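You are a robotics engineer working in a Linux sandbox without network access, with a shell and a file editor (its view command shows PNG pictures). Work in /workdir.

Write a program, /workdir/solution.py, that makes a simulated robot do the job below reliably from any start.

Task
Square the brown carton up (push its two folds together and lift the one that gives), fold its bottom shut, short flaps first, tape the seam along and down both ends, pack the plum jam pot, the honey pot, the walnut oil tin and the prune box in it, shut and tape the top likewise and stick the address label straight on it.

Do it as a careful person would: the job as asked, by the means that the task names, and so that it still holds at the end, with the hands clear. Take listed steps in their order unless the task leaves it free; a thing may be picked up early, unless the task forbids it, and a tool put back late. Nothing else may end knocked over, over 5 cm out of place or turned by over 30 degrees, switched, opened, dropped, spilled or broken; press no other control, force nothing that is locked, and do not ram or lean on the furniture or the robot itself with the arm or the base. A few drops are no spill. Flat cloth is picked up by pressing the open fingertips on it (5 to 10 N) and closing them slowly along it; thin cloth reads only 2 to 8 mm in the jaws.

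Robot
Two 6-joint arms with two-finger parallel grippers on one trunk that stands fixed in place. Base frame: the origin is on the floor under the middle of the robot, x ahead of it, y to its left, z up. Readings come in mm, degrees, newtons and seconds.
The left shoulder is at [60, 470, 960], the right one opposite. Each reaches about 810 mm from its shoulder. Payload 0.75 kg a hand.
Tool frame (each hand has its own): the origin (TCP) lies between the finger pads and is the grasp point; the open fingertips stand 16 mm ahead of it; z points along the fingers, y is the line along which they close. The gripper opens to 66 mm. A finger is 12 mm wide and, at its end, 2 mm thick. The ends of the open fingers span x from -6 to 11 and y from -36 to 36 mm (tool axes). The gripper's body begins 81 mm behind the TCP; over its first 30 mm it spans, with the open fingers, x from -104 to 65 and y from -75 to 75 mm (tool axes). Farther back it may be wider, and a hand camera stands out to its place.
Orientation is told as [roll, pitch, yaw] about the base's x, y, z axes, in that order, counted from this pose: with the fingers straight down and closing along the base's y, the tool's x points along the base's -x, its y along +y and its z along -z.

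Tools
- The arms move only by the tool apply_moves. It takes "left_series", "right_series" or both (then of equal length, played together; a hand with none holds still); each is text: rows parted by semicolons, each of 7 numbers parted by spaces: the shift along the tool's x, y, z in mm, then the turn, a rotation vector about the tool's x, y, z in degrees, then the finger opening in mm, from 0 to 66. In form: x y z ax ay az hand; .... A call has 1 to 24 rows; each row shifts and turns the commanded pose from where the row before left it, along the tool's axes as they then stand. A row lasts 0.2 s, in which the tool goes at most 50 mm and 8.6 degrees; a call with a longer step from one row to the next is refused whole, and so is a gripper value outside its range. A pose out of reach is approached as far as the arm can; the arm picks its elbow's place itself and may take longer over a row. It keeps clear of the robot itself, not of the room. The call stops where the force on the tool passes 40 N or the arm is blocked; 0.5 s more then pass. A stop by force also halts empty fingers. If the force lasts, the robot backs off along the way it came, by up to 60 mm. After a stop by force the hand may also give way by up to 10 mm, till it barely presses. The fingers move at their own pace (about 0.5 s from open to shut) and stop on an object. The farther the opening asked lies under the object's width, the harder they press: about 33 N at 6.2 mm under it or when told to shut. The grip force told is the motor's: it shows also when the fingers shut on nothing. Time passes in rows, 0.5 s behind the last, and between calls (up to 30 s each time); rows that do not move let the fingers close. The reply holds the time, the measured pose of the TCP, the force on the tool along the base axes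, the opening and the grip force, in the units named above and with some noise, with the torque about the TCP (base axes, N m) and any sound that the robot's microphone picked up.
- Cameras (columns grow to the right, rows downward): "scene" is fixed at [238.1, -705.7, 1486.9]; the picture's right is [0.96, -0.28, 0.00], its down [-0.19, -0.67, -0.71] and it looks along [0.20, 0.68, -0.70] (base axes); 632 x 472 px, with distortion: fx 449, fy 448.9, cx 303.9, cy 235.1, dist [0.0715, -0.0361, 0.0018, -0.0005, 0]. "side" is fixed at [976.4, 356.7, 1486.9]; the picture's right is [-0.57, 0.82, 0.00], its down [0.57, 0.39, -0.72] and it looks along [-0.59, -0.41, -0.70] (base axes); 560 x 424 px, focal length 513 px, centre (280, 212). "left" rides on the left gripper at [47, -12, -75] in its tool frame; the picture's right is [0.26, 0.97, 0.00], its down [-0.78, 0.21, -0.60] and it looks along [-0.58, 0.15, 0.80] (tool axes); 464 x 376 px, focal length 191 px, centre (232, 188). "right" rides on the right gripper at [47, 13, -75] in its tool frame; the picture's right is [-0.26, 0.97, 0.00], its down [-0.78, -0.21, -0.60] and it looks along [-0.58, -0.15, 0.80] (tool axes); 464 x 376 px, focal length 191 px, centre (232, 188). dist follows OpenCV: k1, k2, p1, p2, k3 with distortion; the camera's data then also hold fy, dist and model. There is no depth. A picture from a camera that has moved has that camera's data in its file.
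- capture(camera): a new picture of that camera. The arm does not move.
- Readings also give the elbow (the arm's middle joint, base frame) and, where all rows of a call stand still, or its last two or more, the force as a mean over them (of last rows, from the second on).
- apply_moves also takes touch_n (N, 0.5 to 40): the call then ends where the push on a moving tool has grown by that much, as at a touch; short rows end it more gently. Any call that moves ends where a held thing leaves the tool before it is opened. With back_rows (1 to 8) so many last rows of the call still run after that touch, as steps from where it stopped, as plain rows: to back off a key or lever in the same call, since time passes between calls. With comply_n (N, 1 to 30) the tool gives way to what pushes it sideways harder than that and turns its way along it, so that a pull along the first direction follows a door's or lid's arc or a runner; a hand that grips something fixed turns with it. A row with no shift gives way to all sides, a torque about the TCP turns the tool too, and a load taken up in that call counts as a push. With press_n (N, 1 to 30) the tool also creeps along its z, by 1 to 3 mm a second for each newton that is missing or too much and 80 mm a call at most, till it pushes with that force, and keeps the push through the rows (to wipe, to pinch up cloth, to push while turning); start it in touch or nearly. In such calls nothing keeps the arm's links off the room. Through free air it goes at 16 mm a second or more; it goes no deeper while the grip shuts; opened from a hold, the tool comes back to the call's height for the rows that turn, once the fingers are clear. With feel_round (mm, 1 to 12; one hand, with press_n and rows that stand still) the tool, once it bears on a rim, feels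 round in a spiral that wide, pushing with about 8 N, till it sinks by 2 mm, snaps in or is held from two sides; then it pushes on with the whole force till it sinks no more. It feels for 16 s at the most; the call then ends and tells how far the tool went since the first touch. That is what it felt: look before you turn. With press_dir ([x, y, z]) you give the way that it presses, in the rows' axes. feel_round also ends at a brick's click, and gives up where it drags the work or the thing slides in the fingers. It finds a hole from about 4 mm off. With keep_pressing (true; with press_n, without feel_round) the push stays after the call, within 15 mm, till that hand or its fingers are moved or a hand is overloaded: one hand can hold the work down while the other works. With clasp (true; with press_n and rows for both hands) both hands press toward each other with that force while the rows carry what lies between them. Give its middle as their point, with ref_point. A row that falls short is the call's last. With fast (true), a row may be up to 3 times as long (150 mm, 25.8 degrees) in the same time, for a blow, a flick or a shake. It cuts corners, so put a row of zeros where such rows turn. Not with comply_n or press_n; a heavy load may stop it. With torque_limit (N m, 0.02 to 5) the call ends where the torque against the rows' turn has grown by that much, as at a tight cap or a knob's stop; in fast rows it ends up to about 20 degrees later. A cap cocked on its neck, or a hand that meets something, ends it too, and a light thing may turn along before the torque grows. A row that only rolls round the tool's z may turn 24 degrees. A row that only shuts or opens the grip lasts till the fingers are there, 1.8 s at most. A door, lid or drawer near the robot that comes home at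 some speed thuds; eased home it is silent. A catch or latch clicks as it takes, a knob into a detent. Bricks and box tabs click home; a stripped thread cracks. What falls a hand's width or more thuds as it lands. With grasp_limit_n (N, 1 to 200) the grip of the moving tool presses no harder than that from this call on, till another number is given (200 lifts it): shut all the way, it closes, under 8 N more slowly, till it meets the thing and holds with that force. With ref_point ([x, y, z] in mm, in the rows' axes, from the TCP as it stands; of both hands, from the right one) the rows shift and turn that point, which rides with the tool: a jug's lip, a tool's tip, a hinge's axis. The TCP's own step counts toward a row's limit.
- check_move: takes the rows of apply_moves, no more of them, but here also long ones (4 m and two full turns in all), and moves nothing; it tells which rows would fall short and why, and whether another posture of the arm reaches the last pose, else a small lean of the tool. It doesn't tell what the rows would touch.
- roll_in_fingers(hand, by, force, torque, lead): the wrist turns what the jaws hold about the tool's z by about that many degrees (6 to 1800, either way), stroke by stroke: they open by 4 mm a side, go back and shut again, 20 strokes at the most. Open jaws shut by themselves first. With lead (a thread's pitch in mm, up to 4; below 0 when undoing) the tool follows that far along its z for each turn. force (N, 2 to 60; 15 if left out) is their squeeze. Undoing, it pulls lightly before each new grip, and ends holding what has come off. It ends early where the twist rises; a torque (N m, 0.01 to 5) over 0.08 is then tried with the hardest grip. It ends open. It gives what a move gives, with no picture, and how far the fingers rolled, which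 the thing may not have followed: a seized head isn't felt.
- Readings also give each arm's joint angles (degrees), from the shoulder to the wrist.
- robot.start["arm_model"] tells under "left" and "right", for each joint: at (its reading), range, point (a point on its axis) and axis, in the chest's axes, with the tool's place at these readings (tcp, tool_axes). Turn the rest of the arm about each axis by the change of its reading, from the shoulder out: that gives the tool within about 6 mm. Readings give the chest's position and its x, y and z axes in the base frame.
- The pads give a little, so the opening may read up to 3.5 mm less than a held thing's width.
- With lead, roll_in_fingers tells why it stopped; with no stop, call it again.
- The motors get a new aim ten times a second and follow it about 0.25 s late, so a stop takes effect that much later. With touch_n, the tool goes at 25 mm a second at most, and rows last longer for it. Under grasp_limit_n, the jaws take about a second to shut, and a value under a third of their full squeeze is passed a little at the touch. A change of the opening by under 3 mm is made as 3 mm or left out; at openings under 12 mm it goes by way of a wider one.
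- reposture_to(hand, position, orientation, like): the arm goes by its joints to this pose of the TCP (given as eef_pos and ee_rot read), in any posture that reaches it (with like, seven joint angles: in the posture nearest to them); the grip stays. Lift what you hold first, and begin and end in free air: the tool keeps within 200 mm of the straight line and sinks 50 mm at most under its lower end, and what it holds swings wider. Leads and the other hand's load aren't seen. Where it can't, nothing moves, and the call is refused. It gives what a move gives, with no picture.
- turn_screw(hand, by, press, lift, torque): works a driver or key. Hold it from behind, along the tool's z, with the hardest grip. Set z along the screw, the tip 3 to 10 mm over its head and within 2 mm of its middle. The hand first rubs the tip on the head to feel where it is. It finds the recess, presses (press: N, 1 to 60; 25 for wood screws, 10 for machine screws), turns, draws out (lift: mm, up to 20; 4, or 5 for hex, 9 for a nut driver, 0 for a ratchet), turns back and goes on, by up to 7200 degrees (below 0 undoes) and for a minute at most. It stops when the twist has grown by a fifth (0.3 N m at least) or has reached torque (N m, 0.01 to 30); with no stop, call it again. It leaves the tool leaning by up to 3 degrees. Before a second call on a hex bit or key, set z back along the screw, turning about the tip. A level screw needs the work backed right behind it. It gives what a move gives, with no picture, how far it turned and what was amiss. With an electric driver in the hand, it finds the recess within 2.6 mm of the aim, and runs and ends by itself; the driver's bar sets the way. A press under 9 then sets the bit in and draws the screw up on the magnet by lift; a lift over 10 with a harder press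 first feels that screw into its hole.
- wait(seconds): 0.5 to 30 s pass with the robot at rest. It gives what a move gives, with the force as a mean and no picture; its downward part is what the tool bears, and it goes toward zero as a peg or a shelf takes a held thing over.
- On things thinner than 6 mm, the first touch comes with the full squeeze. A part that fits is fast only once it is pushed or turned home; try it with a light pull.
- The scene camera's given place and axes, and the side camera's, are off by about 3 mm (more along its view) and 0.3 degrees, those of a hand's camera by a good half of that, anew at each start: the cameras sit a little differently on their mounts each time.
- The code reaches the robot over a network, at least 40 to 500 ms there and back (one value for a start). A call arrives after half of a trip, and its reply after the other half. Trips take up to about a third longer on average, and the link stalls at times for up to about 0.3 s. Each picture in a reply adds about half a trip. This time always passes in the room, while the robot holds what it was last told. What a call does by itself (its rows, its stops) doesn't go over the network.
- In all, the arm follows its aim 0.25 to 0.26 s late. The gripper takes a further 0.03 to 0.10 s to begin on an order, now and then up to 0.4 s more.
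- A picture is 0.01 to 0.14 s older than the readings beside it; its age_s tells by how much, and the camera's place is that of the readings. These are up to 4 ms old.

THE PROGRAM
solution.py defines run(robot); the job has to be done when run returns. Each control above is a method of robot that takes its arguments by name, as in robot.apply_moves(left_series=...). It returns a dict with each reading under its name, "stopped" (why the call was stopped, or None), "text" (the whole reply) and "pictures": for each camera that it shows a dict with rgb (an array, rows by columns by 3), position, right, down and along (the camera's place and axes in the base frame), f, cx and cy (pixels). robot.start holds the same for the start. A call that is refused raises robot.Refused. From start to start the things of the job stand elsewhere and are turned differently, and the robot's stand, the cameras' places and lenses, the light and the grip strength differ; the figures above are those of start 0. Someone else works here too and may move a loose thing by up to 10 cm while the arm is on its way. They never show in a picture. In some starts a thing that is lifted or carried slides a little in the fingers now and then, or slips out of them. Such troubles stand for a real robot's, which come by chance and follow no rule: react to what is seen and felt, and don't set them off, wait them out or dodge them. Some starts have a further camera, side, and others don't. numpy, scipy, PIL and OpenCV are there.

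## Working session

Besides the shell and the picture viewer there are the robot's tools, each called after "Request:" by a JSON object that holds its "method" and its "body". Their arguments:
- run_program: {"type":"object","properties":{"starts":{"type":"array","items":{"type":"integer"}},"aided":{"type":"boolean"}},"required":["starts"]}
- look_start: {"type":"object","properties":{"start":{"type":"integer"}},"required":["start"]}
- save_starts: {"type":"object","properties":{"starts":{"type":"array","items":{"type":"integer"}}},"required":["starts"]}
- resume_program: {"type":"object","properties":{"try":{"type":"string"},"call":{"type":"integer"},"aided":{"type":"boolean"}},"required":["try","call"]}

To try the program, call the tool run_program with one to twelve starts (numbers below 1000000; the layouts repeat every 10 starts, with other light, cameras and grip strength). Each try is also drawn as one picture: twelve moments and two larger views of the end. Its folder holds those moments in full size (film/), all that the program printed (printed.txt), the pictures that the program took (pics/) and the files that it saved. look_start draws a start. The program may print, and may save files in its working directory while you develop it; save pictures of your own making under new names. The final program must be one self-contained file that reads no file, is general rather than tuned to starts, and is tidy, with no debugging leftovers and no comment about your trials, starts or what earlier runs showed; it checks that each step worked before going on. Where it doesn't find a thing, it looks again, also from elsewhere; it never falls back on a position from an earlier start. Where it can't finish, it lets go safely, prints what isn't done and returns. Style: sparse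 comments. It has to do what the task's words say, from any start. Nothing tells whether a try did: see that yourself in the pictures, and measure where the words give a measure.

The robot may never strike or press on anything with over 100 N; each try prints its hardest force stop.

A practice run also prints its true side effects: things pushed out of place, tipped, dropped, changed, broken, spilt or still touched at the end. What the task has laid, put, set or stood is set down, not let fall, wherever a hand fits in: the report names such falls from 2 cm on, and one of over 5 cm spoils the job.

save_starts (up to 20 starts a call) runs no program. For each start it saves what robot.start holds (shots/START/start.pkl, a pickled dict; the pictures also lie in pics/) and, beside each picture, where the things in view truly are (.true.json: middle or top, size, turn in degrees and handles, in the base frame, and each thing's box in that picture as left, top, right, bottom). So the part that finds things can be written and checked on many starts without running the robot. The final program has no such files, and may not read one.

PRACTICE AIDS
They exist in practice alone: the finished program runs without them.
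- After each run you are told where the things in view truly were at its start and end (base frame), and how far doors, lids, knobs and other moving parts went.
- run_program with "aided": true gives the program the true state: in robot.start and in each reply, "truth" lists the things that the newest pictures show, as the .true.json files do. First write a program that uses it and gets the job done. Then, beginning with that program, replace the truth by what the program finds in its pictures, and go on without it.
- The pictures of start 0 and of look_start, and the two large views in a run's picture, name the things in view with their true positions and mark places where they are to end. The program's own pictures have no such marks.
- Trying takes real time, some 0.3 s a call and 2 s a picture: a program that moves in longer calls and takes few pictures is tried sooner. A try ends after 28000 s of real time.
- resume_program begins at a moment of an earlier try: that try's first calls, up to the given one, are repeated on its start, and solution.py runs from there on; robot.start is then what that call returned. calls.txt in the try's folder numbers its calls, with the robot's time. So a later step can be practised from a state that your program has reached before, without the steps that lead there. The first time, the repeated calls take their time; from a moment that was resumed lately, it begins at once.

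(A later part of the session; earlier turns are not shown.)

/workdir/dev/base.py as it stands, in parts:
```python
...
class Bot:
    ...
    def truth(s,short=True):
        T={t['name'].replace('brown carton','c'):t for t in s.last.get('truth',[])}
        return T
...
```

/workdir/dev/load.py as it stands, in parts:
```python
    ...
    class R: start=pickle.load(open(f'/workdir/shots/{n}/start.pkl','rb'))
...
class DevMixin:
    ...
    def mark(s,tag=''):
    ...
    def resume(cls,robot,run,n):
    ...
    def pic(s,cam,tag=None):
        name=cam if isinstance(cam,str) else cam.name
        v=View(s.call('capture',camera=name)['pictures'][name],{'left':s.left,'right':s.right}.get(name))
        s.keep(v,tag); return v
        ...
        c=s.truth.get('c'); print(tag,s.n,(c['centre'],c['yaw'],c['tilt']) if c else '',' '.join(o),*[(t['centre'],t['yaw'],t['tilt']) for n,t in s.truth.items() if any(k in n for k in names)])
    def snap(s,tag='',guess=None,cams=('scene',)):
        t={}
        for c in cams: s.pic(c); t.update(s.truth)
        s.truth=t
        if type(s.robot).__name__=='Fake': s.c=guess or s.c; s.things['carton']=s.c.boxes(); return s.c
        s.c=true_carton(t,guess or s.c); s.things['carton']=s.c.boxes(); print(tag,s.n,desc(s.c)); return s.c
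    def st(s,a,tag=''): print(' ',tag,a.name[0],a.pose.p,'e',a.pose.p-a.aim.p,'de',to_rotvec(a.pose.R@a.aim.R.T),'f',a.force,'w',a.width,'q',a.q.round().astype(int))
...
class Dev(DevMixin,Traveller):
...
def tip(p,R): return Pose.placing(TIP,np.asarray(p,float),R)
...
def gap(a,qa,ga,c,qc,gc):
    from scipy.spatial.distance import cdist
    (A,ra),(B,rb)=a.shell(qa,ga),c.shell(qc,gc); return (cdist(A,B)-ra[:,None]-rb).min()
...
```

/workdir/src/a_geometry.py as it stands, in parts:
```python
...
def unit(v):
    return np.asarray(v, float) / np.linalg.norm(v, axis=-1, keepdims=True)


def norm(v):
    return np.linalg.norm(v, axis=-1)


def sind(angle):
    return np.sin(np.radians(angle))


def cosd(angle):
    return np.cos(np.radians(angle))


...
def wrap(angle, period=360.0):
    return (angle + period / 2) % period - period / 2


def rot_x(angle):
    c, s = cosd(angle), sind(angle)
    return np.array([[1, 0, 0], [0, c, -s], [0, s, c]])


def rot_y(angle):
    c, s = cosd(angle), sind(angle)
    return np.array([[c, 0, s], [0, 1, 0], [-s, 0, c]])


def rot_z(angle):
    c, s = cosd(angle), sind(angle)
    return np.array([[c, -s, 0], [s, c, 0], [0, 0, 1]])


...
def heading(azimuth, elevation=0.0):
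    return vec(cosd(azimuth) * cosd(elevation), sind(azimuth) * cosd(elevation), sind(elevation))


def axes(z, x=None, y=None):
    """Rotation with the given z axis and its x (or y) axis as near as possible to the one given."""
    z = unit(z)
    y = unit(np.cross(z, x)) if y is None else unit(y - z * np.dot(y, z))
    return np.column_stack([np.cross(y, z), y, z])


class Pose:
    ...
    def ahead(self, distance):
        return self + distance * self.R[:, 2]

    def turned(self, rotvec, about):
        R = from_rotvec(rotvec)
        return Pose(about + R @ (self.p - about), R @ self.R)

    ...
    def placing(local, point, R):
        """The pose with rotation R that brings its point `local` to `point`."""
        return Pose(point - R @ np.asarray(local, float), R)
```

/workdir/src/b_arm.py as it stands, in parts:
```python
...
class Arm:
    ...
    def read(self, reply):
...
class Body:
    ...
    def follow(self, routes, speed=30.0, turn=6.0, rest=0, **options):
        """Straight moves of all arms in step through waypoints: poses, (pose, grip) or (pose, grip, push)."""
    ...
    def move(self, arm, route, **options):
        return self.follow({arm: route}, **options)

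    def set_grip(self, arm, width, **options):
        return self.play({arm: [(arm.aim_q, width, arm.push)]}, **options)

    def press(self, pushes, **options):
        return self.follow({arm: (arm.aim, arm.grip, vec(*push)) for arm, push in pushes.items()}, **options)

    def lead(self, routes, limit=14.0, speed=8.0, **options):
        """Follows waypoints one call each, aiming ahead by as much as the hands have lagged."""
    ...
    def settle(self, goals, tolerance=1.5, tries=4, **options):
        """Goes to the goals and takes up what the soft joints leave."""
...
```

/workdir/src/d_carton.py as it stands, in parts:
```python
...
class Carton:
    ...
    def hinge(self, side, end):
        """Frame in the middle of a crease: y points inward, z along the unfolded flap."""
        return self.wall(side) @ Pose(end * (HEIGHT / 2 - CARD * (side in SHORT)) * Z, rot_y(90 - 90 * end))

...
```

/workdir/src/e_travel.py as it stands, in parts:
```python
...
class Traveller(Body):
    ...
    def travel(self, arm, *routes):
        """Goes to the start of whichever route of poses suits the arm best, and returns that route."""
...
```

```bash
cd /workdir
cat > solution.py <<'E'
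exec(open('/workdir/dev/load.py').read())
def run(robot):
    b=Dev.resume(robot,'058_start3',479); L=b.left; R=b.right; c=b.c; real=type(robot).__name__!='Fake'
    floor=Pose((*c.pose.p[:2],747),rot_z(c.pose.yaw))
    goods={'plum jam pot':((407,256),0,52,62,(8,-44,85,18)),'honey pot':((384,364),0,52,62,(8,44,90,-13)),'walnut oil tin':((499,269),141,40,60,(70,0,180,14))}
    def near(P,reach=560):
        for k in range(0,40,2):
            Q=P.turned(k*np.cross(Z,unit((L.shoulder-P.p)*vec(1,1,0))),P.p)
            if norm(Q.ahead(-200).p-L.shoulder)<reach: break
        return Q
    for n,(p,yaw,w,h,(u,v,ps,lam)) in goods.items():
        G=Pose((0,0,h-6),axes(vec(-sind(lam),0,-cosd(lam)),x=X)); P=floor@Pose((u,v,0),rot_z(ps))@G
        turns=[yaw+90,yaw-90] if 'pot' not in n else [c.pose.yaw+ps+d for d in (0,30,-30)]
        picks=[Pose((*p,740),rot_z(t))@G for t in turns]; up=lambda z:near(P+z*Z,565 if z>80 else 575)
        del b.things[n]; L.grip=min(66,w+22)
        r=b.travel(L,*[[K+70*Z,K,K+190*Z,up(175),up(120),up(0)] for K in picks]); K=r[1]
        b.lead({L:[K+45*Z,K+30*Z,K+12*Z,K]}); b.set_grip(L,0); b.st(L,'grip')
        b.move(L,[K+30*Z,K+190*Z,up(175),up(120)],speed=25)
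        b.lead({L:[up(90),up(76),up(74)]},speed=15); print('   in',floor.inv@L.pose.p-floor.inv@P.p); b.lead({L:[up(45),up(20)]},speed=10); b.settle({L:up(1)},tolerance=3); print('   down',floor.inv@L.pose.p-floor.inv@P.p,up(0).gap(P))
        b.set_grip(L,w+9); b.move(L,[L.aim+30*Z,up(100),up(150)],speed=15,rest=1); L.grip=66
        cc=b.snap(n,cams=('left','side'))
        if real:
            f=Pose((*cc.pose.p[:2],747),rot_z(cc.pose.yaw)); print('   ',[(k[:5],(f.inv@vec(*t['centre'])).round().tolist(),round(wrap(t['yaw']-cc.pose.yaw)),t['tilt']) for k,t in b.truth.items() if k in goods and norm((f.inv@vec(*t['centre']))[:2])<120])
        floor=Pose((*cc.pose.p[:2],747),rot_z(cc.pose.yaw))
    b.mark('packed'); c=b.c; S={L:'left',R:'right'}
    def hand(side,y,z,tilt=0,grip=66):
        Rm=rot_x(tilt)@axes(-Z,x=X); local=vec(2.5,0,16)+Y*np.sign(Rm[1,1])*grip/2
        return c.hinge(side,TOP)@Pose.placing(local,vec(0,y,z),Rm)
    def arc(side,a,r=52,load=1):
        T=5.8*(12+0.33*abs(a))*load
        return hand(side,r*sind(a)-4*cosd(a),r*cosd(a)+2*sind(a),np.interp(a,(-35,10),(40,14))),66,c.hinge(side,TOP).R@vec(0,cosd(a),-sind(a))*T/r
    for a in S: a.grip=66; b.travel(a,[hand(S[a],-85,60,40),hand(S[a],-50,35,40)]+[arc(S[a],k)[0] for k in (0,110)])
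    b.lead({a:[hand(S[a],-65,42,40),hand(S[a],-48,36,40)] for a in S})
    b.lead({a:[arc(S[a],k) for k in (-30,-10,10,35,60,85,100,113)] for a in S},limit=20); b.snap('113',cams=('left','right','scene')); b.mark('113')
    b.follow({a:[arc(S[a],k,load=l) for k,l in ((90,.3),(60,0))]+[hand(S[a],40,100,14)] for a in S},speed=10,rest=1); c=b.snap('rel',cams=('left','right','scene')); b.mark('rel')
E
python dev/dry.py 3 -v | tail -30
```

```text
  grip l [407. 256. 796.] e [0. 0. 0.] de [0. 0. 0.] f [0 0 0] w 0 q [ 27  23 116  21  32 -62]
   in [-0. -0. 74.]
   down [ 0. -0.  1.] (np.float64(0.0), np.float64(0.0))
  grip l [384. 364. 796.] e [0. 0. 0.] de [0. 0. 0.] f [0 0 0] w 0 q [ 17  25 110   0  60  12]
   in [-0.  0. 74.]
   down [-0.  0.  1.] (np.float64(0.0), np.float64(0.0))
  grip l [499. 269. 794.] e [0. 0. 0.] de [0. 0. 0.] f [0 0 0] w 0 q [ 31  38  86 -20  57  91]
   in [ 0.  0. 74.]
   down [0. 0. 1.] (np.float64(0.0), np.float64(0.0))
MARK packed 535Traceback (most recent call last):
  File "/workdir/dev/dry.py", line 31, in <module>
    runpy.run_path('/workdir/solution.py')['run'](Fake(int(sys.argv[1]) if len(sys.argv)>1 else 3))
    ~~~~~~~~~~~~~~~~~~~~~~~~~~~~~~~~~~~~~~~~~~~~~^^^^^^^^^^^^^^^^^^^^^^^^^^^^^^^^^^^^^^^^^^^^^^^^^^
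  File "/workdir/solution.py", line 32, in run
    for a in S: a.grip=66; b.travel(a,[hand(S[a],-85,60,40),hand(S[a],-50,35,40)]+[arc(S[a],k)[0] for k in (0,110)])
                           ~~~~~~~~^^^^^^^^^^^^^^^^^^^^^^^^^^^^^^^^^^^^^^^^^^^^^^^^^^^^^^^^^^^^^^^^^^^^^^^^^^^^^^^^^
  File "/workdir/src/e_travel.py", line 79, in travel
    raise Failure(f'the {arm.name} arm finds no way to {np.round(poses[0].p)}')
<run_path>.Failure: the right arm finds no way to [ 279. -181.  890.]
```

```bash
cd /workdir; python - <<'E'
s=open('solution.py').read()
s=s.replace("np.interp(a,(-35,10),(40,14))","14")
s=s.replace("[hand(S[a],-85,60,40),hand(S[a],-50,35,40)]","[hand(S[a],-68,95,14),hand(S[a],-65,50,14)]").replace("[hand(S[a],-65,42,40),hand(S[a],-48,36,40)]","[hand(S[a],-66,55,14),hand(S[a],-52,50,14),(hand(S[a],-30,50,14),66,1.2*c.hinge(S[a],TOP).R[:,1])]").replace("(-30,-10,10,35,60,85,100,113)","(-5,15,35,60,85,100,113)")
open('solution.py','w').write(s)
E
python dev/dry.py 3 -v | tail -4
```

```text
MARK packed 535
MARK 113 552
MARK rel 557
dry ok
```

Request:
{"method": "resume_program", "body": {"try": "058_start3", "call": 479, "aided": true}}

```text
start 3: the program ran to its end; ended at 767 s after 78 calls; force stops 0; side effects: none; picture: runs/059_start3/film.png
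truly, at the start (base frame, mm): brown carton middle [473.0, 35.0, 742.0], turned -90.0 degrees; plum jam pot middle [407.0, 255.0, 771.0], turned -152.0 degrees; brown carton inside top [428.0, 35.0, 818.0], turned -90.0 degrees; honey pot middle [384.0, 364.0, 771.0], turned 133.0 degrees; walnut oil tin middle [505.0, 248.0, 770.0], turned 145.0 degrees; prune box middle [498.0, 345.0, 760.0], turned 54.0 degrees; address label middle [410.0, -340.0, 815.0], turned -90.0 degrees; brown carton back bottom flap middle [384.0, -115.0, 751.0], turned to 0.0 degrees (shut 90.0, open 0.0); brown carton left bottom flap middle [388.0, 70.0, 748.0], turned to 0.0 degrees (shut 90.0, open 0.0); brown carton right bottom flap middle [388.0, -150.0, 744.0], turned to -0.0 degrees (shut 90.0, open 0.0); brown carton front bottom flap middle [384.0, 35.0, 742.0], turned to 0.0 degrees (shut 90.0, open 0.0); brown carton left wall middle [473.0, 70.0, 748.0], turned to 2.0 degrees (shut 90.0, open 0.0); brown carton back wall middle [473.0, -115.0, 751.0], turned to 178.0 degrees (shut 90.0, open 0.0); brown carton right wall middle [473.0, -150.0, 744.0], turned to 2.0 degrees (shut 90.0, open 0.0); brown carton left top flap middle [558.0, 70.0, 748.0], turned to 0.0 degrees (shut 90.0, open 0.0); red tape gun middle [677.0, 211.0, 769.0], turned -90.0 degrees
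truly, at the end (base frame, mm): brown carton middle [466.0, -20.0, 792.0], turned -122.0 degrees; plum jam pot middle [440.0, 3.0, 775.0], turned -122.0 degrees; honey pot middle [367.0, 47.0, 776.0], turned 104.0 degrees; walnut oil tin middle [436.0, 79.0, 777.0], turned 148.0 degrees; prune box middle [364.0, -38.0, 767.0], turned -30.0 degrees; address label middle [410.0, -340.0, 815.0], turned -90.0 degrees; brown carton left top flap middle [442.0, 84.0, 858.0], turned to 60.7 degrees (shut 90.0, open 0.0); brown carton right top flap middle [357.0, -48.0, 857.0], turned to 61.8 degrees (shut 90.0, open 0.0); brown carton left wall middle [458.0, 113.0, 792.0], turned to 87.4 degrees (shut 90.0, open 0.0); brown carton right wall middle [340.0, -77.0, 792.0], turned to 87.4 degrees (shut 90.0, open 0.0); brown carton front top flap middle [486.0, -33.0, 873.0], turned to -38.0 degrees (shut 90.0, open 0.0); brown carton back top flap middle [313.0, 68.0, 874.0], turned to -36.7 degrees (shut 90.0, open 0.0); brown carton left bottom flap middle [440.0, 79.0, 745.0], turned to 89.8 degrees (shut 90.0, open 0.0); brown carton back wall middle [333.0, 56.0, 792.0], turned to 92.6 degrees (shut 90.0, open 0.0); brown carton right bottom flap middle [359.0, -44.0, 746.0], turned to 89.8 degrees (shut 90.0, open 0.0); brown carton front bottom flap middle [434.0, 0.0, 742.0], turned to 90.1 degrees (shut 90.0, open 0.0)
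truly, parts that move: brown carton back bottom flap turns from 90 (shut) to 0 (open) degrees: 0 at the start, 0 to 90.1 on the way, 90 at the end; brown carton left bottom flap turns from 90 (shut) to 0 (open) degrees: 0 at the start, 0 to 90 on the way, 89.8 at the end; brown carton right bottom flap turns from 90 (shut) to 0 (open) degrees: -0 at the start, -0 to 90 on the way, 89.8 at the end; brown carton front bottom flap turns from 90 (shut) to 0 (open) degrees: 0 at the start, 0 to 90.3 on the way, 90.1 at the end; brown carton left wall turns from 90 (shut) to 0 (open) degrees: 2 at the start, 2 to 87.4 on the way, 87.4 at the end; brown carton back wall turns from 90 (shut) to 0 (open) degrees: 178 at the start, 92.6 to 178 on the way, 92.6 at the end; brown carton right wall turns from 90 (shut) to 0 (open) degrees: 2 at the start, 2 to 87.4 on the way, 87.4 at the end; brown carton left top flap turns from 90 (shut) to 0 (open) degrees: 0 at the start, -34.7 to 113 on the way, 60.7 at the end
  grip l [407.6 255.4 795.9] e [-3.6 -9.8 -7.1] de [-0.3  0.6 -0.7] f [ 0.6 -0.2  6. ] w 51.0 q [ 26  23 116  22  33 -63]
   in [-1.4  0.5 73.3]
   down [ 0.5  0.2 -0.3] (np.float64(0.0), np.float64(0.0))
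plum jam pot 497 p[399.3  17.9 792.4] az58.0 up[-0.0, -0.0, 1.0] sh87 ft=-38 fb=90 bt=-37 bb=90 lt=-34 lb=90 rt=-30 rb=90
    [('plum ', [9.0, -42.0, 28.0], -180, 0)]
  grip l [383.4 364.3 796.2] e [-3.  -8.8 -6.5] de [-0.5  0.6 -1.1] f [-4.1  0.5  5. ] w 50.7 q [ 17  26 110   1  60  10]
   in [-0.6  0.7 69.7]
   down [0.7 0.4 1.4] (np.float64(0.0), np.float64(0.0))
honey pot 516 p[399.3  17.9 792.4] az58.0 up[-0.0, -0.0, 1.0] sh87 ft=-38 fb=90 bt=-37 bb=90 lt=-34 lb=90 rt=-30 rb=90
    [('plum ', [9.0, -42.0, 28.0], 180, 0), ('honey', [8.0, 43.0, 29.0], 46, 4)]
  grip l [499.3 269.  793.7] e [ -1.9 -10.6  -7.3] de [-0.4  0.8 -0.9] f [-1.6  0.3  5.8] w 39.4 q [ 31  39  86 -19  58  89]
   in [-2.4  1.  67.8]
   down [1.  0.2 2.1] (np.float64(0.0), np.float64(0.0))
walnut oil tin 534 p[399.3  17.9 792.4] az58.0 up[-0.0, -0.0, 1.0] sh87 ft=-38 fb=90 bt=-37 bb=90 lt=-34 lb=90 rt=-30 rb=90
    [('plum ', [9.0, -42.0, 28.0], -180, 0), ('honey', [8.0, 43.0, 29.0], 46, 4), ('walnu', [71.0, 1.0, 30.0], 90, 0)]
MARK packed 535
113 551 p[399.3  17.9 792.3] az58.0 up[0.0, 0.0, 1.0] sh87 ft=-38 fb=90 bt=-37 bb=90 lt=113 lb=90 rt=114 rb=90
MARK 113 552
rel 556 p[399.3  17.9 792.4] az58.0 up[0.0, 0.0, 1.0] sh87 ft=-38 fb=90 bt=-37 bb=90 lt=61 lb=90 rt=62 rb=90
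MARK rel 557
```

```bash
cd /workdir
cat > solution.py <<'E'
exec(open('/workdir/dev/load.py').read())
def run(robot):
    b=Dev.resume(robot,'059_start3',557); L=b.left; R=b.right; c=b.c; real=type(robot).__name__!='Fake'; ALL=('left','right','scene')
    S={L:'back',R:'front'}; az=c.pose.yaw; U=c.pose.R[:,0]
    RM={L:axes(heading(az-90,-48),x=-Z),R:axes(heading(az+48,-42),x=-Z)}
    def pt(a,y,z,u=0): return tip(c.hinge(S[a],TOP)@vec(0,y,z)+u*U,RM[a])
    def larc(a,k,r=58,load=1,down=0):
        T=9.0*(12+0.33*abs(k))*load
        return pt(a,r*sind(k)-7*cosd(k),r*cosd(k)+7*sind(k)),0,c.hinge(S[a],TOP).R@vec(0,cosd(k),-sind(k))*T/r-down*Z
    def rep(t):
        cc=b.snap(t)
        for a in S: H=cc.hinge(S[a],TOP); print('   ',a.name,H.inv@(a.pose@TIP),(a.pose.p-a.aim.p)@H.R)
    R.grip=0; L.grip=0
    for a in S: b.travel(a,[pt(a,-85,70),pt(a,-60,50)]+[larc(a,k)[0] for k in (0,90)])
    b.lead({a:[pt(a,-72,52),pt(a,-58,48)] for a in S}); rep('ready')
    for k in (-30,-15,0,12,24,36,48,60,75,88):
        b.lead({a:larc(a,k,58-max(0,k-48)*0.2,down=1) for a in S},limit=25)
        if k in (0,24,48,88): rep(k)
    b.mark('shut')
    b.follow({a:[larc(a,k,50,load=l) for k,l in ((75,.6),(60,.2),(45,0))]+[pt(a,0,80)] for a in S},speed=8,rest=1); c=b.snap('tent'); b.mark('tent')
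    b.travel(L,tip(vec(330,230,980),axes(heading(-40,-50),x=-Z)))
    RM[R]=axes(heading(az+40,-36),x=-Z)
    top=lambda z:tip(c.pose@vec(70,0,50.5+z),RM[R])
    b.move(R,[(R.aim+25*Z,66),top(85)]); b.settle({R:top(62)})
    b.lead({R:[(top(z),66,-f*Z) for z,f in ((45,2),(32,6),(20,9),(7,12))]}); b.press({R:-15*Z},rest=1); c=b.snap('held',cams=ALL); b.st(R); print(c.pose.inv@(R.pose@TIP)); b.mark('held')
E
python dev/dry.py 3 -v | tail -4
```

```text
   r [438.   65.9 861.3] e [0. 0. 0.] de [0. 0. 0.] f [0 0 0] w 66 q [ 43  52  62  62  48 -89]
[70.   0.  57.5]
MARK held 596
dry ok
```

Request:
{"method": "resume_program", "body": {"try": "059_start3", "call": 557, "aided": true}}

```text
start 3: the program ran to its end; ended at 810 s after 40 calls; force stops 2, the hardest at 66 N; side effects: pk carton right top is still touched; pk carton front top is still touched; picture: runs/060_start3/film.png
truly, at the start (base frame, mm): brown carton middle [473.0, 35.0, 742.0], turned -90.0 degrees; plum jam pot middle [407.0, 255.0, 771.0], turned -152.0 degrees; brown carton inside top [428.0, 35.0, 818.0], turned -90.0 degrees; honey pot middle [384.0, 364.0, 771.0], turned 133.0 degrees; walnut oil tin middle [505.0, 248.0, 770.0], turned 145.0 degrees; prune box middle [498.0, 345.0, 760.0], turned 54.0 degrees; address label middle [410.0, -340.0, 815.0], turned -90.0 degrees; brown carton back bottom flap middle [384.0, -115.0, 751.0], turned to 0.0 degrees (shut 90.0, open 0.0); brown carton left bottom flap middle [388.0, 70.0, 748.0], turned to 0.0 degrees (shut 90.0, open 0.0); brown carton right bottom flap middle [388.0, -150.0, 744.0], turned to -0.0 degrees (shut 90.0, open 0.0); brown carton front bottom flap middle [384.0, 35.0, 742.0], turned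 to 0.0 degrees (shut 90.0, open 0.0); brown carton left wall middle [473.0, 70.0, 748.0], turned to 2.0 degrees (shut 90.0, open 0.0); brown carton back wall middle [473.0, -115.0, 751.0], turned to 178.0 degrees (shut 90.0, open 0.0); brown carton right wall middle [473.0, -150.0, 744.0], turned to 2.0 degrees (shut 90.0, open 0.0); brown carton left top flap middle [558.0, 70.0, 748.0], turned to 0.0 degrees (shut 90.0, open 0.0); red tape gun middle [677.0, 211.0, 769.0], turned -90.0 degrees
truly, at the end (base frame, mm): brown carton middle [414.0, 2.0, 792.0], turned -122.0 degrees; plum jam pot middle [387.0, 25.0, 774.0], turned -119.0 degrees; honey pot middle [383.0, 329.0, 771.0], turned 140.0 degrees; walnut oil tin middle [499.0, 269.0, 770.0], turned 141.0 degrees; address label middle [410.0, -340.0, 815.0], turned -90.0 degrees; brown carton left wall middle [406.0, 135.0, 792.0], turned to 87.4 degrees (shut 90.0, open 0.0); brown carton left top flap middle [417.0, 154.0, 871.0], turned to -34.4 degrees (shut 90.0, open 0.0); brown carton left bottom flap middle [387.0, 102.0, 746.0], turned to 89.8 degrees (shut 90.0, open 0.0); brown carton back wall middle [280.0, 78.0, 793.0], turned to 92.6 degrees (shut 90.0, open 0.0); brown carton front bottom flap middle [381.0, 23.0, 742.0], turned to 90.1 degrees (shut 90.0, open 0.0); brown carton back bottom flap middle [312.0, 58.0, 742.0], turned to 90.0 degrees (shut 90.0, open 0.0); brown carton back top flap middle [261.0, 90.0, 874.0], turned to -36.4 degrees (shut 90.0, open 0.0); brown carton front top flap middle [434.0, -10.0, 873.0], turned to -39.0 degrees (shut 90.0, open 0.0); brown carton right top flap middle [305.0, -25.0, 855.0], turned to 65.6 degrees (shut 90.0, open 0.0); brown carton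 right wall middle [288.0, -55.0, 792.0], turned to 87.4 degrees (shut 90.0, open 0.0); red tape gun middle [663.0, 209.0, 769.0], turned -88.0 degrees
truly, parts that move: brown carton back bottom flap turns from 90 (shut) to 0 (open) degrees: 0 at the start, 0 to 90.1 on the way, 90 at the end; brown carton left bottom flap turns from 90 (shut) to 0 (open) degrees: 0 at the start, 0 to 89.9 on the way, 89.8 at the end; brown carton right bottom flap turns from 90 (shut) to 0 (open) degrees: -0 at the start, -0 to 89.9 on the way, 89.8 at the end; brown carton front bottom flap turns from 90 (shut) to 0 (open) degrees: 0 at the start, 0 to 90.2 on the way, 90.1 at the end; brown carton left wall turns from 90 (shut) to 0 (open) degrees: 2 at the start, 2 to 87.4 on the way, 87.4 at the end; brown carton back wall turns from 90 (shut) to 0 (open) degrees: 178 at the start, 92.6 to 178 on the way, 92.6 at the end; brown carton right wall turns from 90 (shut) to 0 (open) degrees: 2 at the start, 2 to 87.4 on the way, 87.4 at the end; brown carton left top flap turns from 90 (shut) to 0 (open) degrees: 0 at the start, -34.5 to 0 on the way, -34.4 at the end
ready 565 p[398.1  18.  792.5] az58.1 up[0.0, -0.0, 1.0] sh87 ft=-38 fb=90 bt=-37 bb=90 lt=-34 lb=90 rt=64 rb=90
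    left [-218.8 -172.9   66.6] [-226.6 -119.4   21.6]
    right [ -0.5 -60.1  45.5] [-2.9 -1.7 -8.4]
0 569 p[379.7  26.2 792.5] az58.3 up[0.0, -0.0, 1.0] sh87 ft=-18 fb=90 bt=-37 bb=90 lt=-34 lb=90 rt=64 rb=90
    left [-245.8  -98.    68.4] [-261.  -119.3   13.1]
    right [  0.9 -25.3  53.7] [-2.7  5.3 -7.7]
24 572 p[359.9  35.1 792.6] az60.3 up[0.0, -0.0, 1.0] sh87 ft=-17 fb=90 bt=-37 bb=90 lt=-34 lb=90 rt=64 rb=90
    left [-266.6  -48.8   61.6] [-278.8 -115.     8. ]
    right [  0.4 -25.3  53.4] [ -3.1   8.9 -11.4]
48 575 p[353.3  38.4 792.5] az61.6 up[0.0, -0.0, 1.0] sh87 ft=-7 fb=90 bt=-37 bb=90 lt=-34 lb=90 rt=64 rb=90
    left [-278.1  -19.6   44.6] [-291.3 -113.9    2.3]
    right [ -1.1 -12.   39.8] [ -4.5   5.6 -13.8]
88 579 p[348.   40.8 792.4] az59.2 up[-0.0, -0.0, 1.0] sh87 ft=-7 fb=90 bt=-37 bb=90 lt=-34 lb=90 rt=64 rb=90
    left [-275.2  -27.3    0.3] [-287.  -139.5   -7.1]
    right [ 2.3 -9.5  2.3] [ -9.8  -3.6 -23.9]
MARK shut 580
tent 582 p[346.7  40.1 792.4] az58.0 up[0.0, -0.0, 1.0] sh87 ft=-18 fb=90 bt=-36 bb=90 lt=-34 lb=90 rt=64 rb=90
MARK tent 583
held 596 p[346.9  40.1 792.5] az58.0 up[0.0, -0.0, 1.0] sh87 ft=-39 fb=90 bt=-36 bb=90 lt=-34 lb=90 rt=66 rb=90
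   r [371.9  85.6 836.2] e [-12.   -8.3 -37.9] de [-3.6 -0.2  2.2] f [-4.8 -3.7  7.6] w 65.6 q [ 50  49  71  63  41 -90]
[59.7 10.2 31.6]
MARK held 597
```

```bash
cd /workdir; grep -n -i -v "apply_moves$\|capture$\|wait$" runs/060_start3/calls.txt | tail; diff <(head -557 runs/059_start3/calls.txt) <(head -557 runs/060_start3/calls.txt) | head -20; ls runs/060_start3/film
```

```text
399:399 531.2 s reposture_to
425:425 579.7 s reposture_to
498,557c498,557
< 498 686.2 s apply_moves
< 499 689.0 s apply_moves
< 500 690.4 s apply_moves
< 501 691.3 s apply_moves
< 502 692.5 s apply_moves
< 503 693.5 s apply_moves
< 504 695.0 s apply_moves
< 505 700.4 s apply_moves
< 506 701.2 s apply_moves
< 507 702.3 s apply_moves
< 508 703.0 s apply_moves
< 509 703.8 s apply_moves
< 510 705.1 s apply_moves
< 511 706.3 s apply_moves
< 512 707.7 s apply_moves
< 513 708.7 s apply_moves
< 514 711.7 s apply_moves
< 515 711.7 s capture
< 516 711.8 s capture
00_655s.png
01_691s.png
02_728s.png
03_767s.png
04_778s.png
05_782s.png
06_784s.png
07_786s.png
08_790s.png
09_795s.png
10_809s.png
11_810s.png
```

View /workdir/runs/060_start3/film.png

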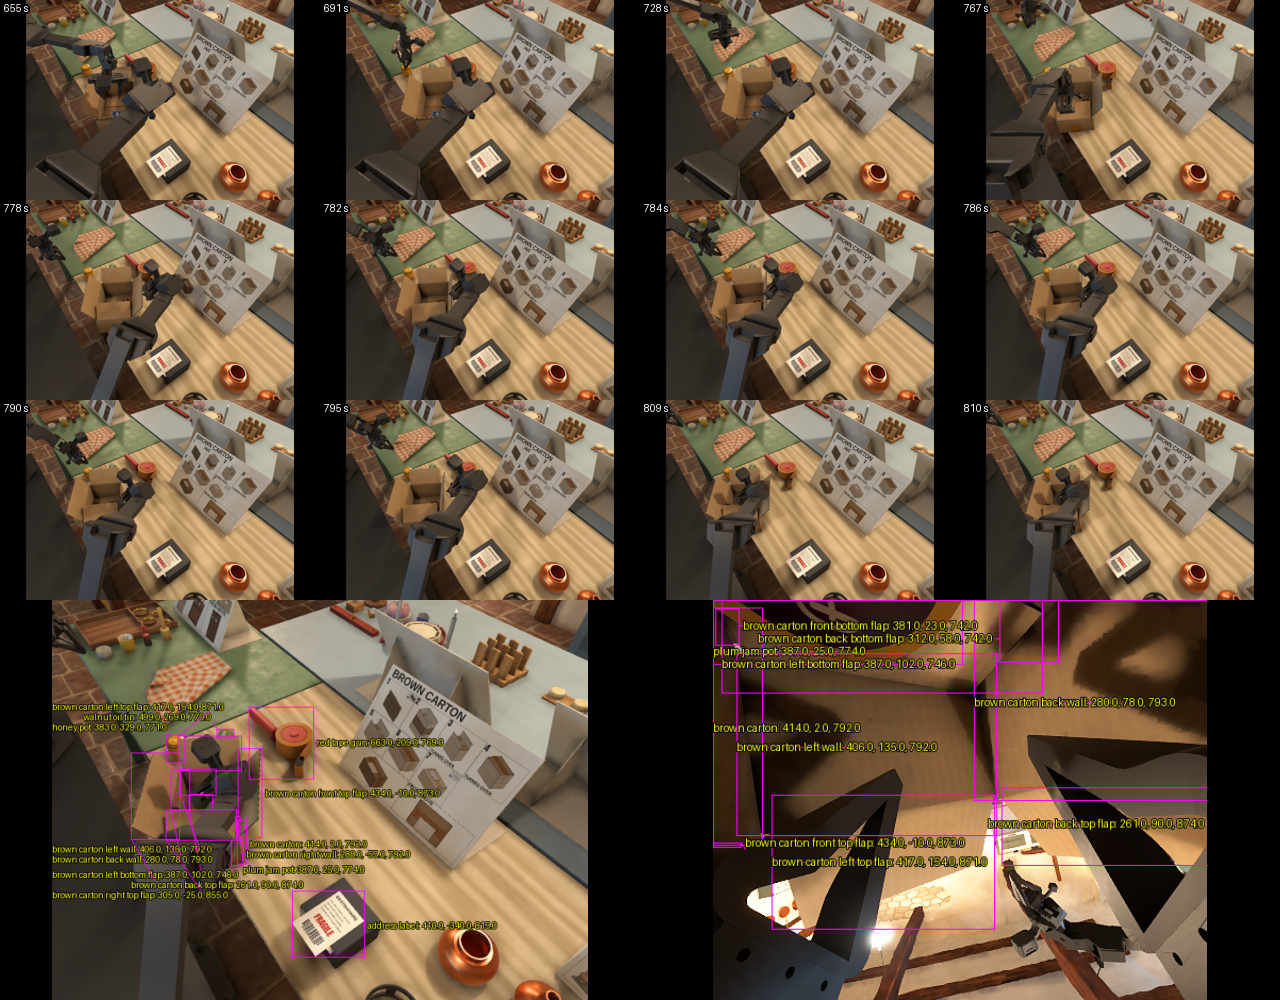

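```bash
cd /workdir
python - <<'E'
a=open('runs/059_start3/solution.py').read(); c=open('runs/060_start3/solution.py').read()
a=a.replace("(8,-44,85,18)","(5,-44,85,18)").replace("(8,44,90,-13)","(5,44,90,-13)")
a=a.replace("""K=r[1]
""","""K=r[1]
        b.pic(L)
        if real and n in b.truth: d=vec(*b.truth[n]['centre'][:2],0)-vec(*p,0); print('   moved',d); K=K+d; b.move(L,K+70*Z)
""")
a=a.replace("cams=('left','right','scene')","cams=('scene',)").replace("cc=b.snap(n,cams=('left','side'))","cc=b.snap(n,cams=('left',))")
c=c.split('\n',3)[3]
open('solution.py','w').write(a+"    ALL=('left','right','scene')\n"+c)
E
python dev/dry.py 3 -v | tail -4
```

```text
   r [438.   65.9 861.3] e [0. 0. 0.] de [0. 0. 0.] f [0 0 0] w 66 q [ 43  52  62  62  48 -89]
[70.  -0.  57.5]
MARK held 592
dry ok
```

Request:
{"method": "resume_program", "body": {"try": "058_start3", "call": 479, "aided": true}}

```text
start 3: the program ran to its end; ended at 826 s after 121 calls; force stops 1, the hardest at 42 N; side effects: pk carton front top is still touched; picture: runs/061_start3/film.png
truly, at the start (base frame, mm): brown carton middle [473.0, 35.0, 742.0], turned -90.0 degrees; plum jam pot middle [407.0, 255.0, 771.0], turned -152.0 degrees; brown carton inside top [428.0, 35.0, 818.0], turned -90.0 degrees; honey pot middle [384.0, 364.0, 771.0], turned 133.0 degrees; walnut oil tin middle [505.0, 248.0, 770.0], turned 145.0 degrees; prune box middle [498.0, 345.0, 760.0], turned 54.0 degrees; address label middle [410.0, -340.0, 815.0], turned -90.0 degrees; brown carton back bottom flap middle [384.0, -115.0, 751.0], turned to 0.0 degrees (shut 90.0, open 0.0); brown carton left bottom flap middle [388.0, 70.0, 748.0], turned to 0.0 degrees (shut 90.0,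 open 0.0); brown carton right bottom flap middle [388.0, -150.0, 744.0], turned to -0.0 degrees (shut 90.0, open 0.0); brown carton front bottom flap middle [384.0, 35.0, 742.0], turned to 0.0 degrees (shut 90.0, open 0.0); brown carton left wall middle [473.0, 70.0, 748.0], turned to 2.0 degrees (shut 90.0, open 0.0); brown carton back wall middle [473.0, -115.0, 751.0], turned to 178.0 degrees (shut 90.0, open 0.0); brown carton right wall middle [473.0, -150.0, 744.0], turned to 2.0 degrees (shut 90.0, open 0.0); brown carton left top flap middle [558.0, 70.0, 748.0], turned to 0.0 degrees (shut 90.0, open 0.0); red tape gun middle [677.0, 211.0, 769.0], turned -90.0 degrees
truly, at the end (base frame, mm): brown carton middle [387.0, 84.0, 796.0], turned -126.0 degrees; plum jam pot middle [327.0, 129.0, 776.0], turned -132.0 degrees; brown carton inside top [327.0, 129.0, 749.0], turned -126.0 degrees; honey pot middle [291.0, 166.0, 774.0], turned 100.0 degrees; walnut oil tin middle [323.0, 220.0, 778.0], turned 144.0 degrees; address label middle [410.0, -340.0, 815.0], turned -90.0 degrees; brown carton front top flap middle [385.0, 83.0, 885.0], turned to -4.3 degrees (shut 90.0, open 0.0); brown carton left top flap middle [368.0, 193.0, 861.0], turned to 59.8 degrees (shut 90.0, open 0.0); brown carton front bottom flap middle [359.0, 107.0, 744.0], turned to 90.0 degrees (shut 90.0, open 0.0); brown carton right top flap middle [276.0, 66.0, 857.0], turned to 60.3 degrees (shut 90.0, open 0.0); brown carton back top flap middle [254.0, 177.0, 879.0], turned to -7.4 degrees (shut 90.0, open 0.0); brown carton left wall middle [390.0, 220.0, 796.0], turned to 89.9 degrees (shut 90.0, open 0.0); brown carton left bottom flap middle [370.0, 189.0, 748.0], turned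 to 89.7 degrees (shut 90.0, open 0.0); brown carton right wall middle [259.0, 39.0, 790.0], turned to 89.9 degrees (shut 90.0, open 0.0); brown carton right bottom flap middle [284.0, 70.0, 744.0], turned to 89.7 degrees (shut 90.0, open 0.0); brown carton back wall middle [263.0, 174.0, 790.0], turned to 90.1 degrees (shut 90.0, open 0.0)
truly, parts that move: brown carton back bottom flap turns from 90 (shut) to 0 (open) degrees: 0 at the start, 0 to 90.1 on the way, 89.9 at the end; brown carton left bottom flap turns from 90 (shut) to 0 (open) degrees: 0 at the start, 0 to 89.9 on the way, 89.7 at the end; brown carton right bottom flap turns from 90 (shut) to 0 (open) degrees: -0 at the start, -0 to 89.9 on the way, 89.7 at the end; brown carton front bottom flap turns from 90 (shut) to 0 (open) degrees: 0 at the start, 0 to 90.2 on the way, 90 at the end; brown carton left wall turns from 90 (shut) to 0 (open) degrees: 2 at the start, 2 to 89.9 on the way, 89.9 at the end; brown carton back wall turns from 90 (shut) to 0 (open) degrees: 178 at the start, 90.1 to 178 on the way, 90.1 at the end; brown carton right wall turns from 90 (shut) to 0 (open) degrees: 2 at the start, 2 to 89.9 on the way, 89.9 at the end; brown carton left top flap turns from 90 (shut) to 0 (open) degrees: 0 at the start, -34.5 to 112.5 on the way, 59.8 at the end
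[ 31  39  85 -19  58  89]
   in [-1.8 -0.6 73.1]
   down [-0.1  0.2  0.5] (np.float64(0.0), np.float64(0.0))
walnut oil tin 537 p[399.3  17.9 792.4] az58.0 up[-0.0, -0.0, 1.0] sh87 ft=-38 fb=90 bt=-37 bb=90 lt=-34 lb=90 rt=-30 rb=90
    [('plum ', [7.0, -41.0, 28.0], -180, 0), ('honey', [4.0, 44.0, 27.0], 45, 0), ('walnu', [71.0, 1.0, 30.0], 90, 0)]
MARK packed 538
113 552 p[399.5  17.8 792.4] az57.9 up[-0.0, 0.0, 1.0] sh87 ft=-38 fb=90 bt=-37 bb=90 lt=112 lb=90 rt=113 rb=90
MARK 113 553
rel 555 p[399.3  17.9 792.5] az58.0 up[0.0, -0.0, 1.0] sh87 ft=-38 fb=90 bt=-37 bb=90 lt=60 lb=90 rt=61 rb=90
MARK rel 556
ready 564 p[399.3  17.9 792.3] az58.0 up[0.0, 0.0, 1.0] sh87 ft=-38 fb=90 bt=-37 bb=90 lt=60 lb=90 rt=61 rb=90
    left [  2.  -58.3  47.1] [ 6.9  0.1 -4.2]
    right [ -0.5 -57.5  45.6] [-2.   0.1 -6.5]
0 568 p[399.4  17.9 792.3] az58.0 up[-0.0, 0.0, 1.0] sh87 ft=-8 fb=90 bt=-4 bb=90 lt=60 lb=90 rt=61 rb=90
    left [ 1.5 -9.9 55.9] [ 8.4 -1.  -6.3]
    right [ -2.6 -14.2  53.8] [-2.7 -3.4 -6.9]
24 571 p[405.1   9.8 792.3] az60.7 up[0.0, 0.0, 1.0] sh88 ft=2 fb=90 bt=2 bb=90 lt=60 lb=90 rt=61 rb=90
    left [ 8.2 -2.8 51.8] [ 24.7 -15.5 -12.6]
    right [-2.5 -2.1 55. ] [ -9.4 -37.2  -8.8]
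  >> 572 stopped in row 4 (right hand): the arm was blocked; the commanded pose []
  >> 573 stopped in row 4 (right hand): the arm was blocked; the commanded pose []
48 575 p[415.5   2.3 792.3] az63.2 up[0.0, -0.0, 1.0] sh90 ft=6 fb=90 bt=5 bb=90 lt=61 lb=90 rt=61 rb=90
    left [12.  -0.4 39.9] [ 18.6 -16.9  -4.1]
    right [-2.6  2.7 53.8] [-10.  -56.1   9.7]
  >> 576 stopped in row 4 (right hand): the arm was blocked; the commanded pose []
  >> 577 stopped in row 5 (right hand): the arm was blocked; the commanded pose []
  >> 579 stopped in row 3 (right hand): the arm was blocked; the commanded pose []
  >> 580 stopped in row 5 (right hand): the force on the tool passed its limit  []
88 581 p[421.8   1.5 792.3] az65.1 up[-0.0, 0.0, 1.0] sh90 ft=5 fb=90 bt=-4 bb=90 lt=60 lb=90 rt=61 rb=90
    left [25.3 -6.5  6.4] [0. 0. 0.]
    right [-3.7  0.6 51.8] [0. 0. 0.]
MARK shut 582
tent 584 p[416.2   7.8 815.4] az68.6 up[-0.33, 0.13, 0.94] sh90 ft=-15 fb=90 bt=-7 bb=90 lt=60 lb=90 rt=61 rb=90
MARK tent 585
held 599 p[324.6 129.3 793.4] az54.4 up[-0.05, -0.0, 1.0] sh90 ft=-4 fb=90 bt=-7 bb=90 lt=60 lb=90 rt=60 rb=90
   r [415.9  67.7 862.9] e [  3.   -8.6 -14.9] de [-2.2  0.9 -0.6] f [-7.  -8.2  6.6] w 65.3 q [ 45  49  66  61  46 -87]
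[  12.7 -104.7   53. ]
MARK held 600
```

```bash
cd /workdir
cat > solution.py <<'E'
exec(open('/workdir/dev/load.py').read())
def run(robot):
    b=Dev.resume(robot,'061_start3',556); L=b.left; R=b.right; c=b.c; real=type(robot).__name__!='Fake'; ALL=('left','right','scene')
    c=b.snap('start',cams=('left',))
    if real and c.folds['left',TOP]<50: return
    az=c.pose.yaw; U=c.pose.R[:,0]; T=Pose(c.pose.p+47*Z,rot_z(az))
    RR=axes(heading(az,-63),x=-Z); RL=axes(heading(az-90,-75),x=-Z)
    r=lambda u,h:tip(T@vec(u,-20,h),RR); l=lambda u,h,v=25:tip(T@vec(u,v,h),RL)
    def rep(t,cams=('scene',)):
        cc=b.snap(t,cams=cams); TT=Pose(cc.pose.p+47*Z,rot_z(cc.pose.yaw)); print('   L',TT.inv@(L.pose@TIP),(L.pose.p-L.aim.p)@T.R,L.width,'R',TT.inv@(R.pose@TIP),(R.pose.p-R.aim.p)@T.R); return cc
    b.move(L,L.aim+vec(0,60,40)); R.grip=0; b.travel(R,[r(-66,70),r(-64,-15)]); b.lead({R:[r(-66,35),r(-64,15),(r(-64,0),0,-3*Z),r(-64,-12)]})
    b.travel(L,[l(18,75),l(0,-20)]); b.lead({L:[l(20,45),l(20,25),(l(16,5),66,-3*Z),l(12,-10)]}); rep('both',('left',))
    b.lead({L:[l(4,-14),l(0,-16),l(0,-16)]}); rep('centred',('left',))
    b.move(R,[(r(-64,10),0,0*Z),r(-75,60)],speed=12,rest=1); rep('wedge',ALL); b.mark('wedge')
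    RM=axes(heading(az+48,-42),x=-Z); H=c.hinge('front',TOP)
    pt=lambda y,z:tip(H@vec(0,y,z),RM)
    def larc(k,r=60,load=1):
        return pt(r*sind(k)-7*cosd(k),r*cosd(k)+7*sind(k)),0,H.R@vec(0,cosd(k),-sind(k))*9.0*(12+0.33*abs(k))*load/r-Z
    b.travel(R,[pt(-85,70),pt(-60,50)]+[larc(k)[0] for k in (0,90)]); b.lead({R:[pt(-72,52),pt(-58,48)]})
    for k in (-30,-15,0,12,24,36,48,60):
        b.lead({R:larc(k)},limit=25)
        if k in (0,24,60): cc=rep(k)
        if real and k==24 and cc.folds['front',TOP]<8: return
    b.mark('60'); b.move(L,[(l(0,20,32),66,0*Z),l(0,70,50)],speed=12); rep('Lout')
    b.lead({R:[larc(k,54) for k in (75,88)]},limit=25); rep('88',ALL); b.mark('88')
E
python dev/dry.py 3 -v | tail -4
```

```text
   L [ 0. 50. 70.] [0. 0. 0.] 66 R [  3.4 -28.3  39.5] [0. 0. 0.]
   L [ 0. 50. 70.] [0. 0. 0.] 66 R [  3.4 -23.   12.4] [0. 0. 0.]
MARK 88 603
dry okcall 564 gap 14 palm [287. 134.] margin [45. 42.] q4 [72, 26]
call 565 gap 5 palm [238. 134.] margin [41. 42.] q4 [66, 26]
call 566 gap 5 palm [208. 134.] margin [39. 42.] q4 [61, 26]
call 567 gap 15 palm [188. 134.] margin [38. 42.] q4 [58, 26]
call 568 gap 6 palm [168. 134.] margin [36. 42.] q4 [55, 26]
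call 569 gap 5 palm [153. 134.] margin [34. 42.] q4 [53, 26]
call 571 gap 4 palm [149. 134.] margin [33. 42.] q4 [53, 26]
call 572 gap 7 palm [147. 134.] margin [33. 42.] q4 [53, 26]
call 573 gap 7 palm [147. 134.] margin [33. 42.] q4 [53, 26]
call 588 gap 16 palm [147. 174.] margin [33. 27.] q4 [53, 64]
call 589 gap 6 palm [147. 171.] margin [33. 28.] q4 [53, 63]
call 591 gap 8 palm [147. 166.] margin [33. 28.] q4 [53, 61]
call 592 gap 8 palm [147. 159.] margin [33. 29.] q4 [53, 59]
call 593 gap 6 palm [147. 150.] margin [33. 28.] q4 [53, 57]
call 595 gap 6 palm [147. 150.] margin [33. 28.] q4 [53, 57]
call 596 gap 9 palm [233. 150.] margin [43. 28.] q4 [63, 57]
call 598 gap 12 palm [233. 134.] margin [43. 27.] q4 [63, 56]
call 599 gap 17 palm [233. 122.] margin [43. 26.] q4 [63, 55]
call 603 gap 17 palm [233. 122.] margin [43. 26.] q4 [63, 55]
```

```bash
cd /workdir; cat > solution.py <<'E'
exec(open('/workdir/dev/load.py').read())
def run(robot):
    b=Dev.resume(robot,'061_start3',556); L=b.left; R=b.right; c=b.c; real=type(robot).__name__!='Fake'; ALL=('left','right','scene')
    c=b.snap('start',cams=('left',))
    if real and c.folds['left',TOP]<50: return
    az=c.pose.yaw; U=c.pose.R[:,0]; T=Pose(c.pose.p+47*Z,rot_z(az))
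    def l(u,h,t,v=15):
        Rm=rot_y(t)@axes(heading(-90,-75),x=-Z); return T@Pose.placing(TIP+36*Y*np.sign(-Rm[0,1]),vec(u,v,h),Rm)
    def rep(t,cams=('scene',)):
        cc=b.snap(t,cams=cams); TT=Pose(cc.pose.p+47*Z,rot_z(cc.pose.yaw)); print('   L',TT.inv@(L.pose@(TIP+36*Y)),TT.inv@(L.pose@(TIP-36*Y)),(L.pose.p-L.aim.p)@T.R,L.width,'R',TT.inv@(R.pose@TIP),(R.pose.p-R.aim.p)@T.R); return cc
    RM=axes(heading(az+55,-30),x=-Z); H=c.hinge('front',TOP)
    pt=lambda y,z:tip(H@vec(0,y,z)-15*U,RM)
    def larc(k,r=60,load=1):
        return pt(r*sind(k)-7*cosd(k),r*cosd(k)+7*sind(k)),0,H.R@vec(0,cosd(k),-sind(k))*9.0*(12+0.33*abs(k))*load/r-Z
    R.grip=0; b.travel(R,[pt(-85,60),pt(-60,50)]+[larc(k)[0] for k in (0,90)]); b.lead({R:[pt(-72,52),pt(-58,48)]})
    b.travel(L,[l(-56,90,35),l(-43,-6,12)]); b.lead({L:[l(-56,70,35),l(-56,50,35),(l(-53,30,31),66,-2*Z),(l(-49,13,24),66,-4*Z)]}); rep('half',('left',))
    b.lead({L:[l(-45,0,16),l(-43,-6,12)]}); rep('wedge',ALL); b.mark('wedge')
    for k in (-30,-15,0,12,24,36,48,60):
        b.lead({R:larc(k)},limit=25)
        if k in (0,24,60): cc=rep(k)
        if real and k==24 and cc.folds['front',TOP]<8: return
    b.mark('60'); b.move(L,[(l(-43,25,12,25),66,0*Z),l(-30,80,12,60)],speed=12); rep('Lout')
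    b.lead({R:[larc(k,54) for k in (75,88)]},limit=25); rep('88',ALL); b.mark('88')
E
python dev/dry.py 3 -v | tail -4
```

```text
   L [40.4 60.  65. ] [-30.  60.  80.] [0. 0. 0.] 66 R [-11.6 -28.3  39.5] [0. 0. 0.]
   L [40.4 60.  65. ] [-30.  60.  80.] [0. 0. 0.] 66 R [-11.6 -23.   12.4] [0. 0. 0.]
MARK 88 594
dry ok
```

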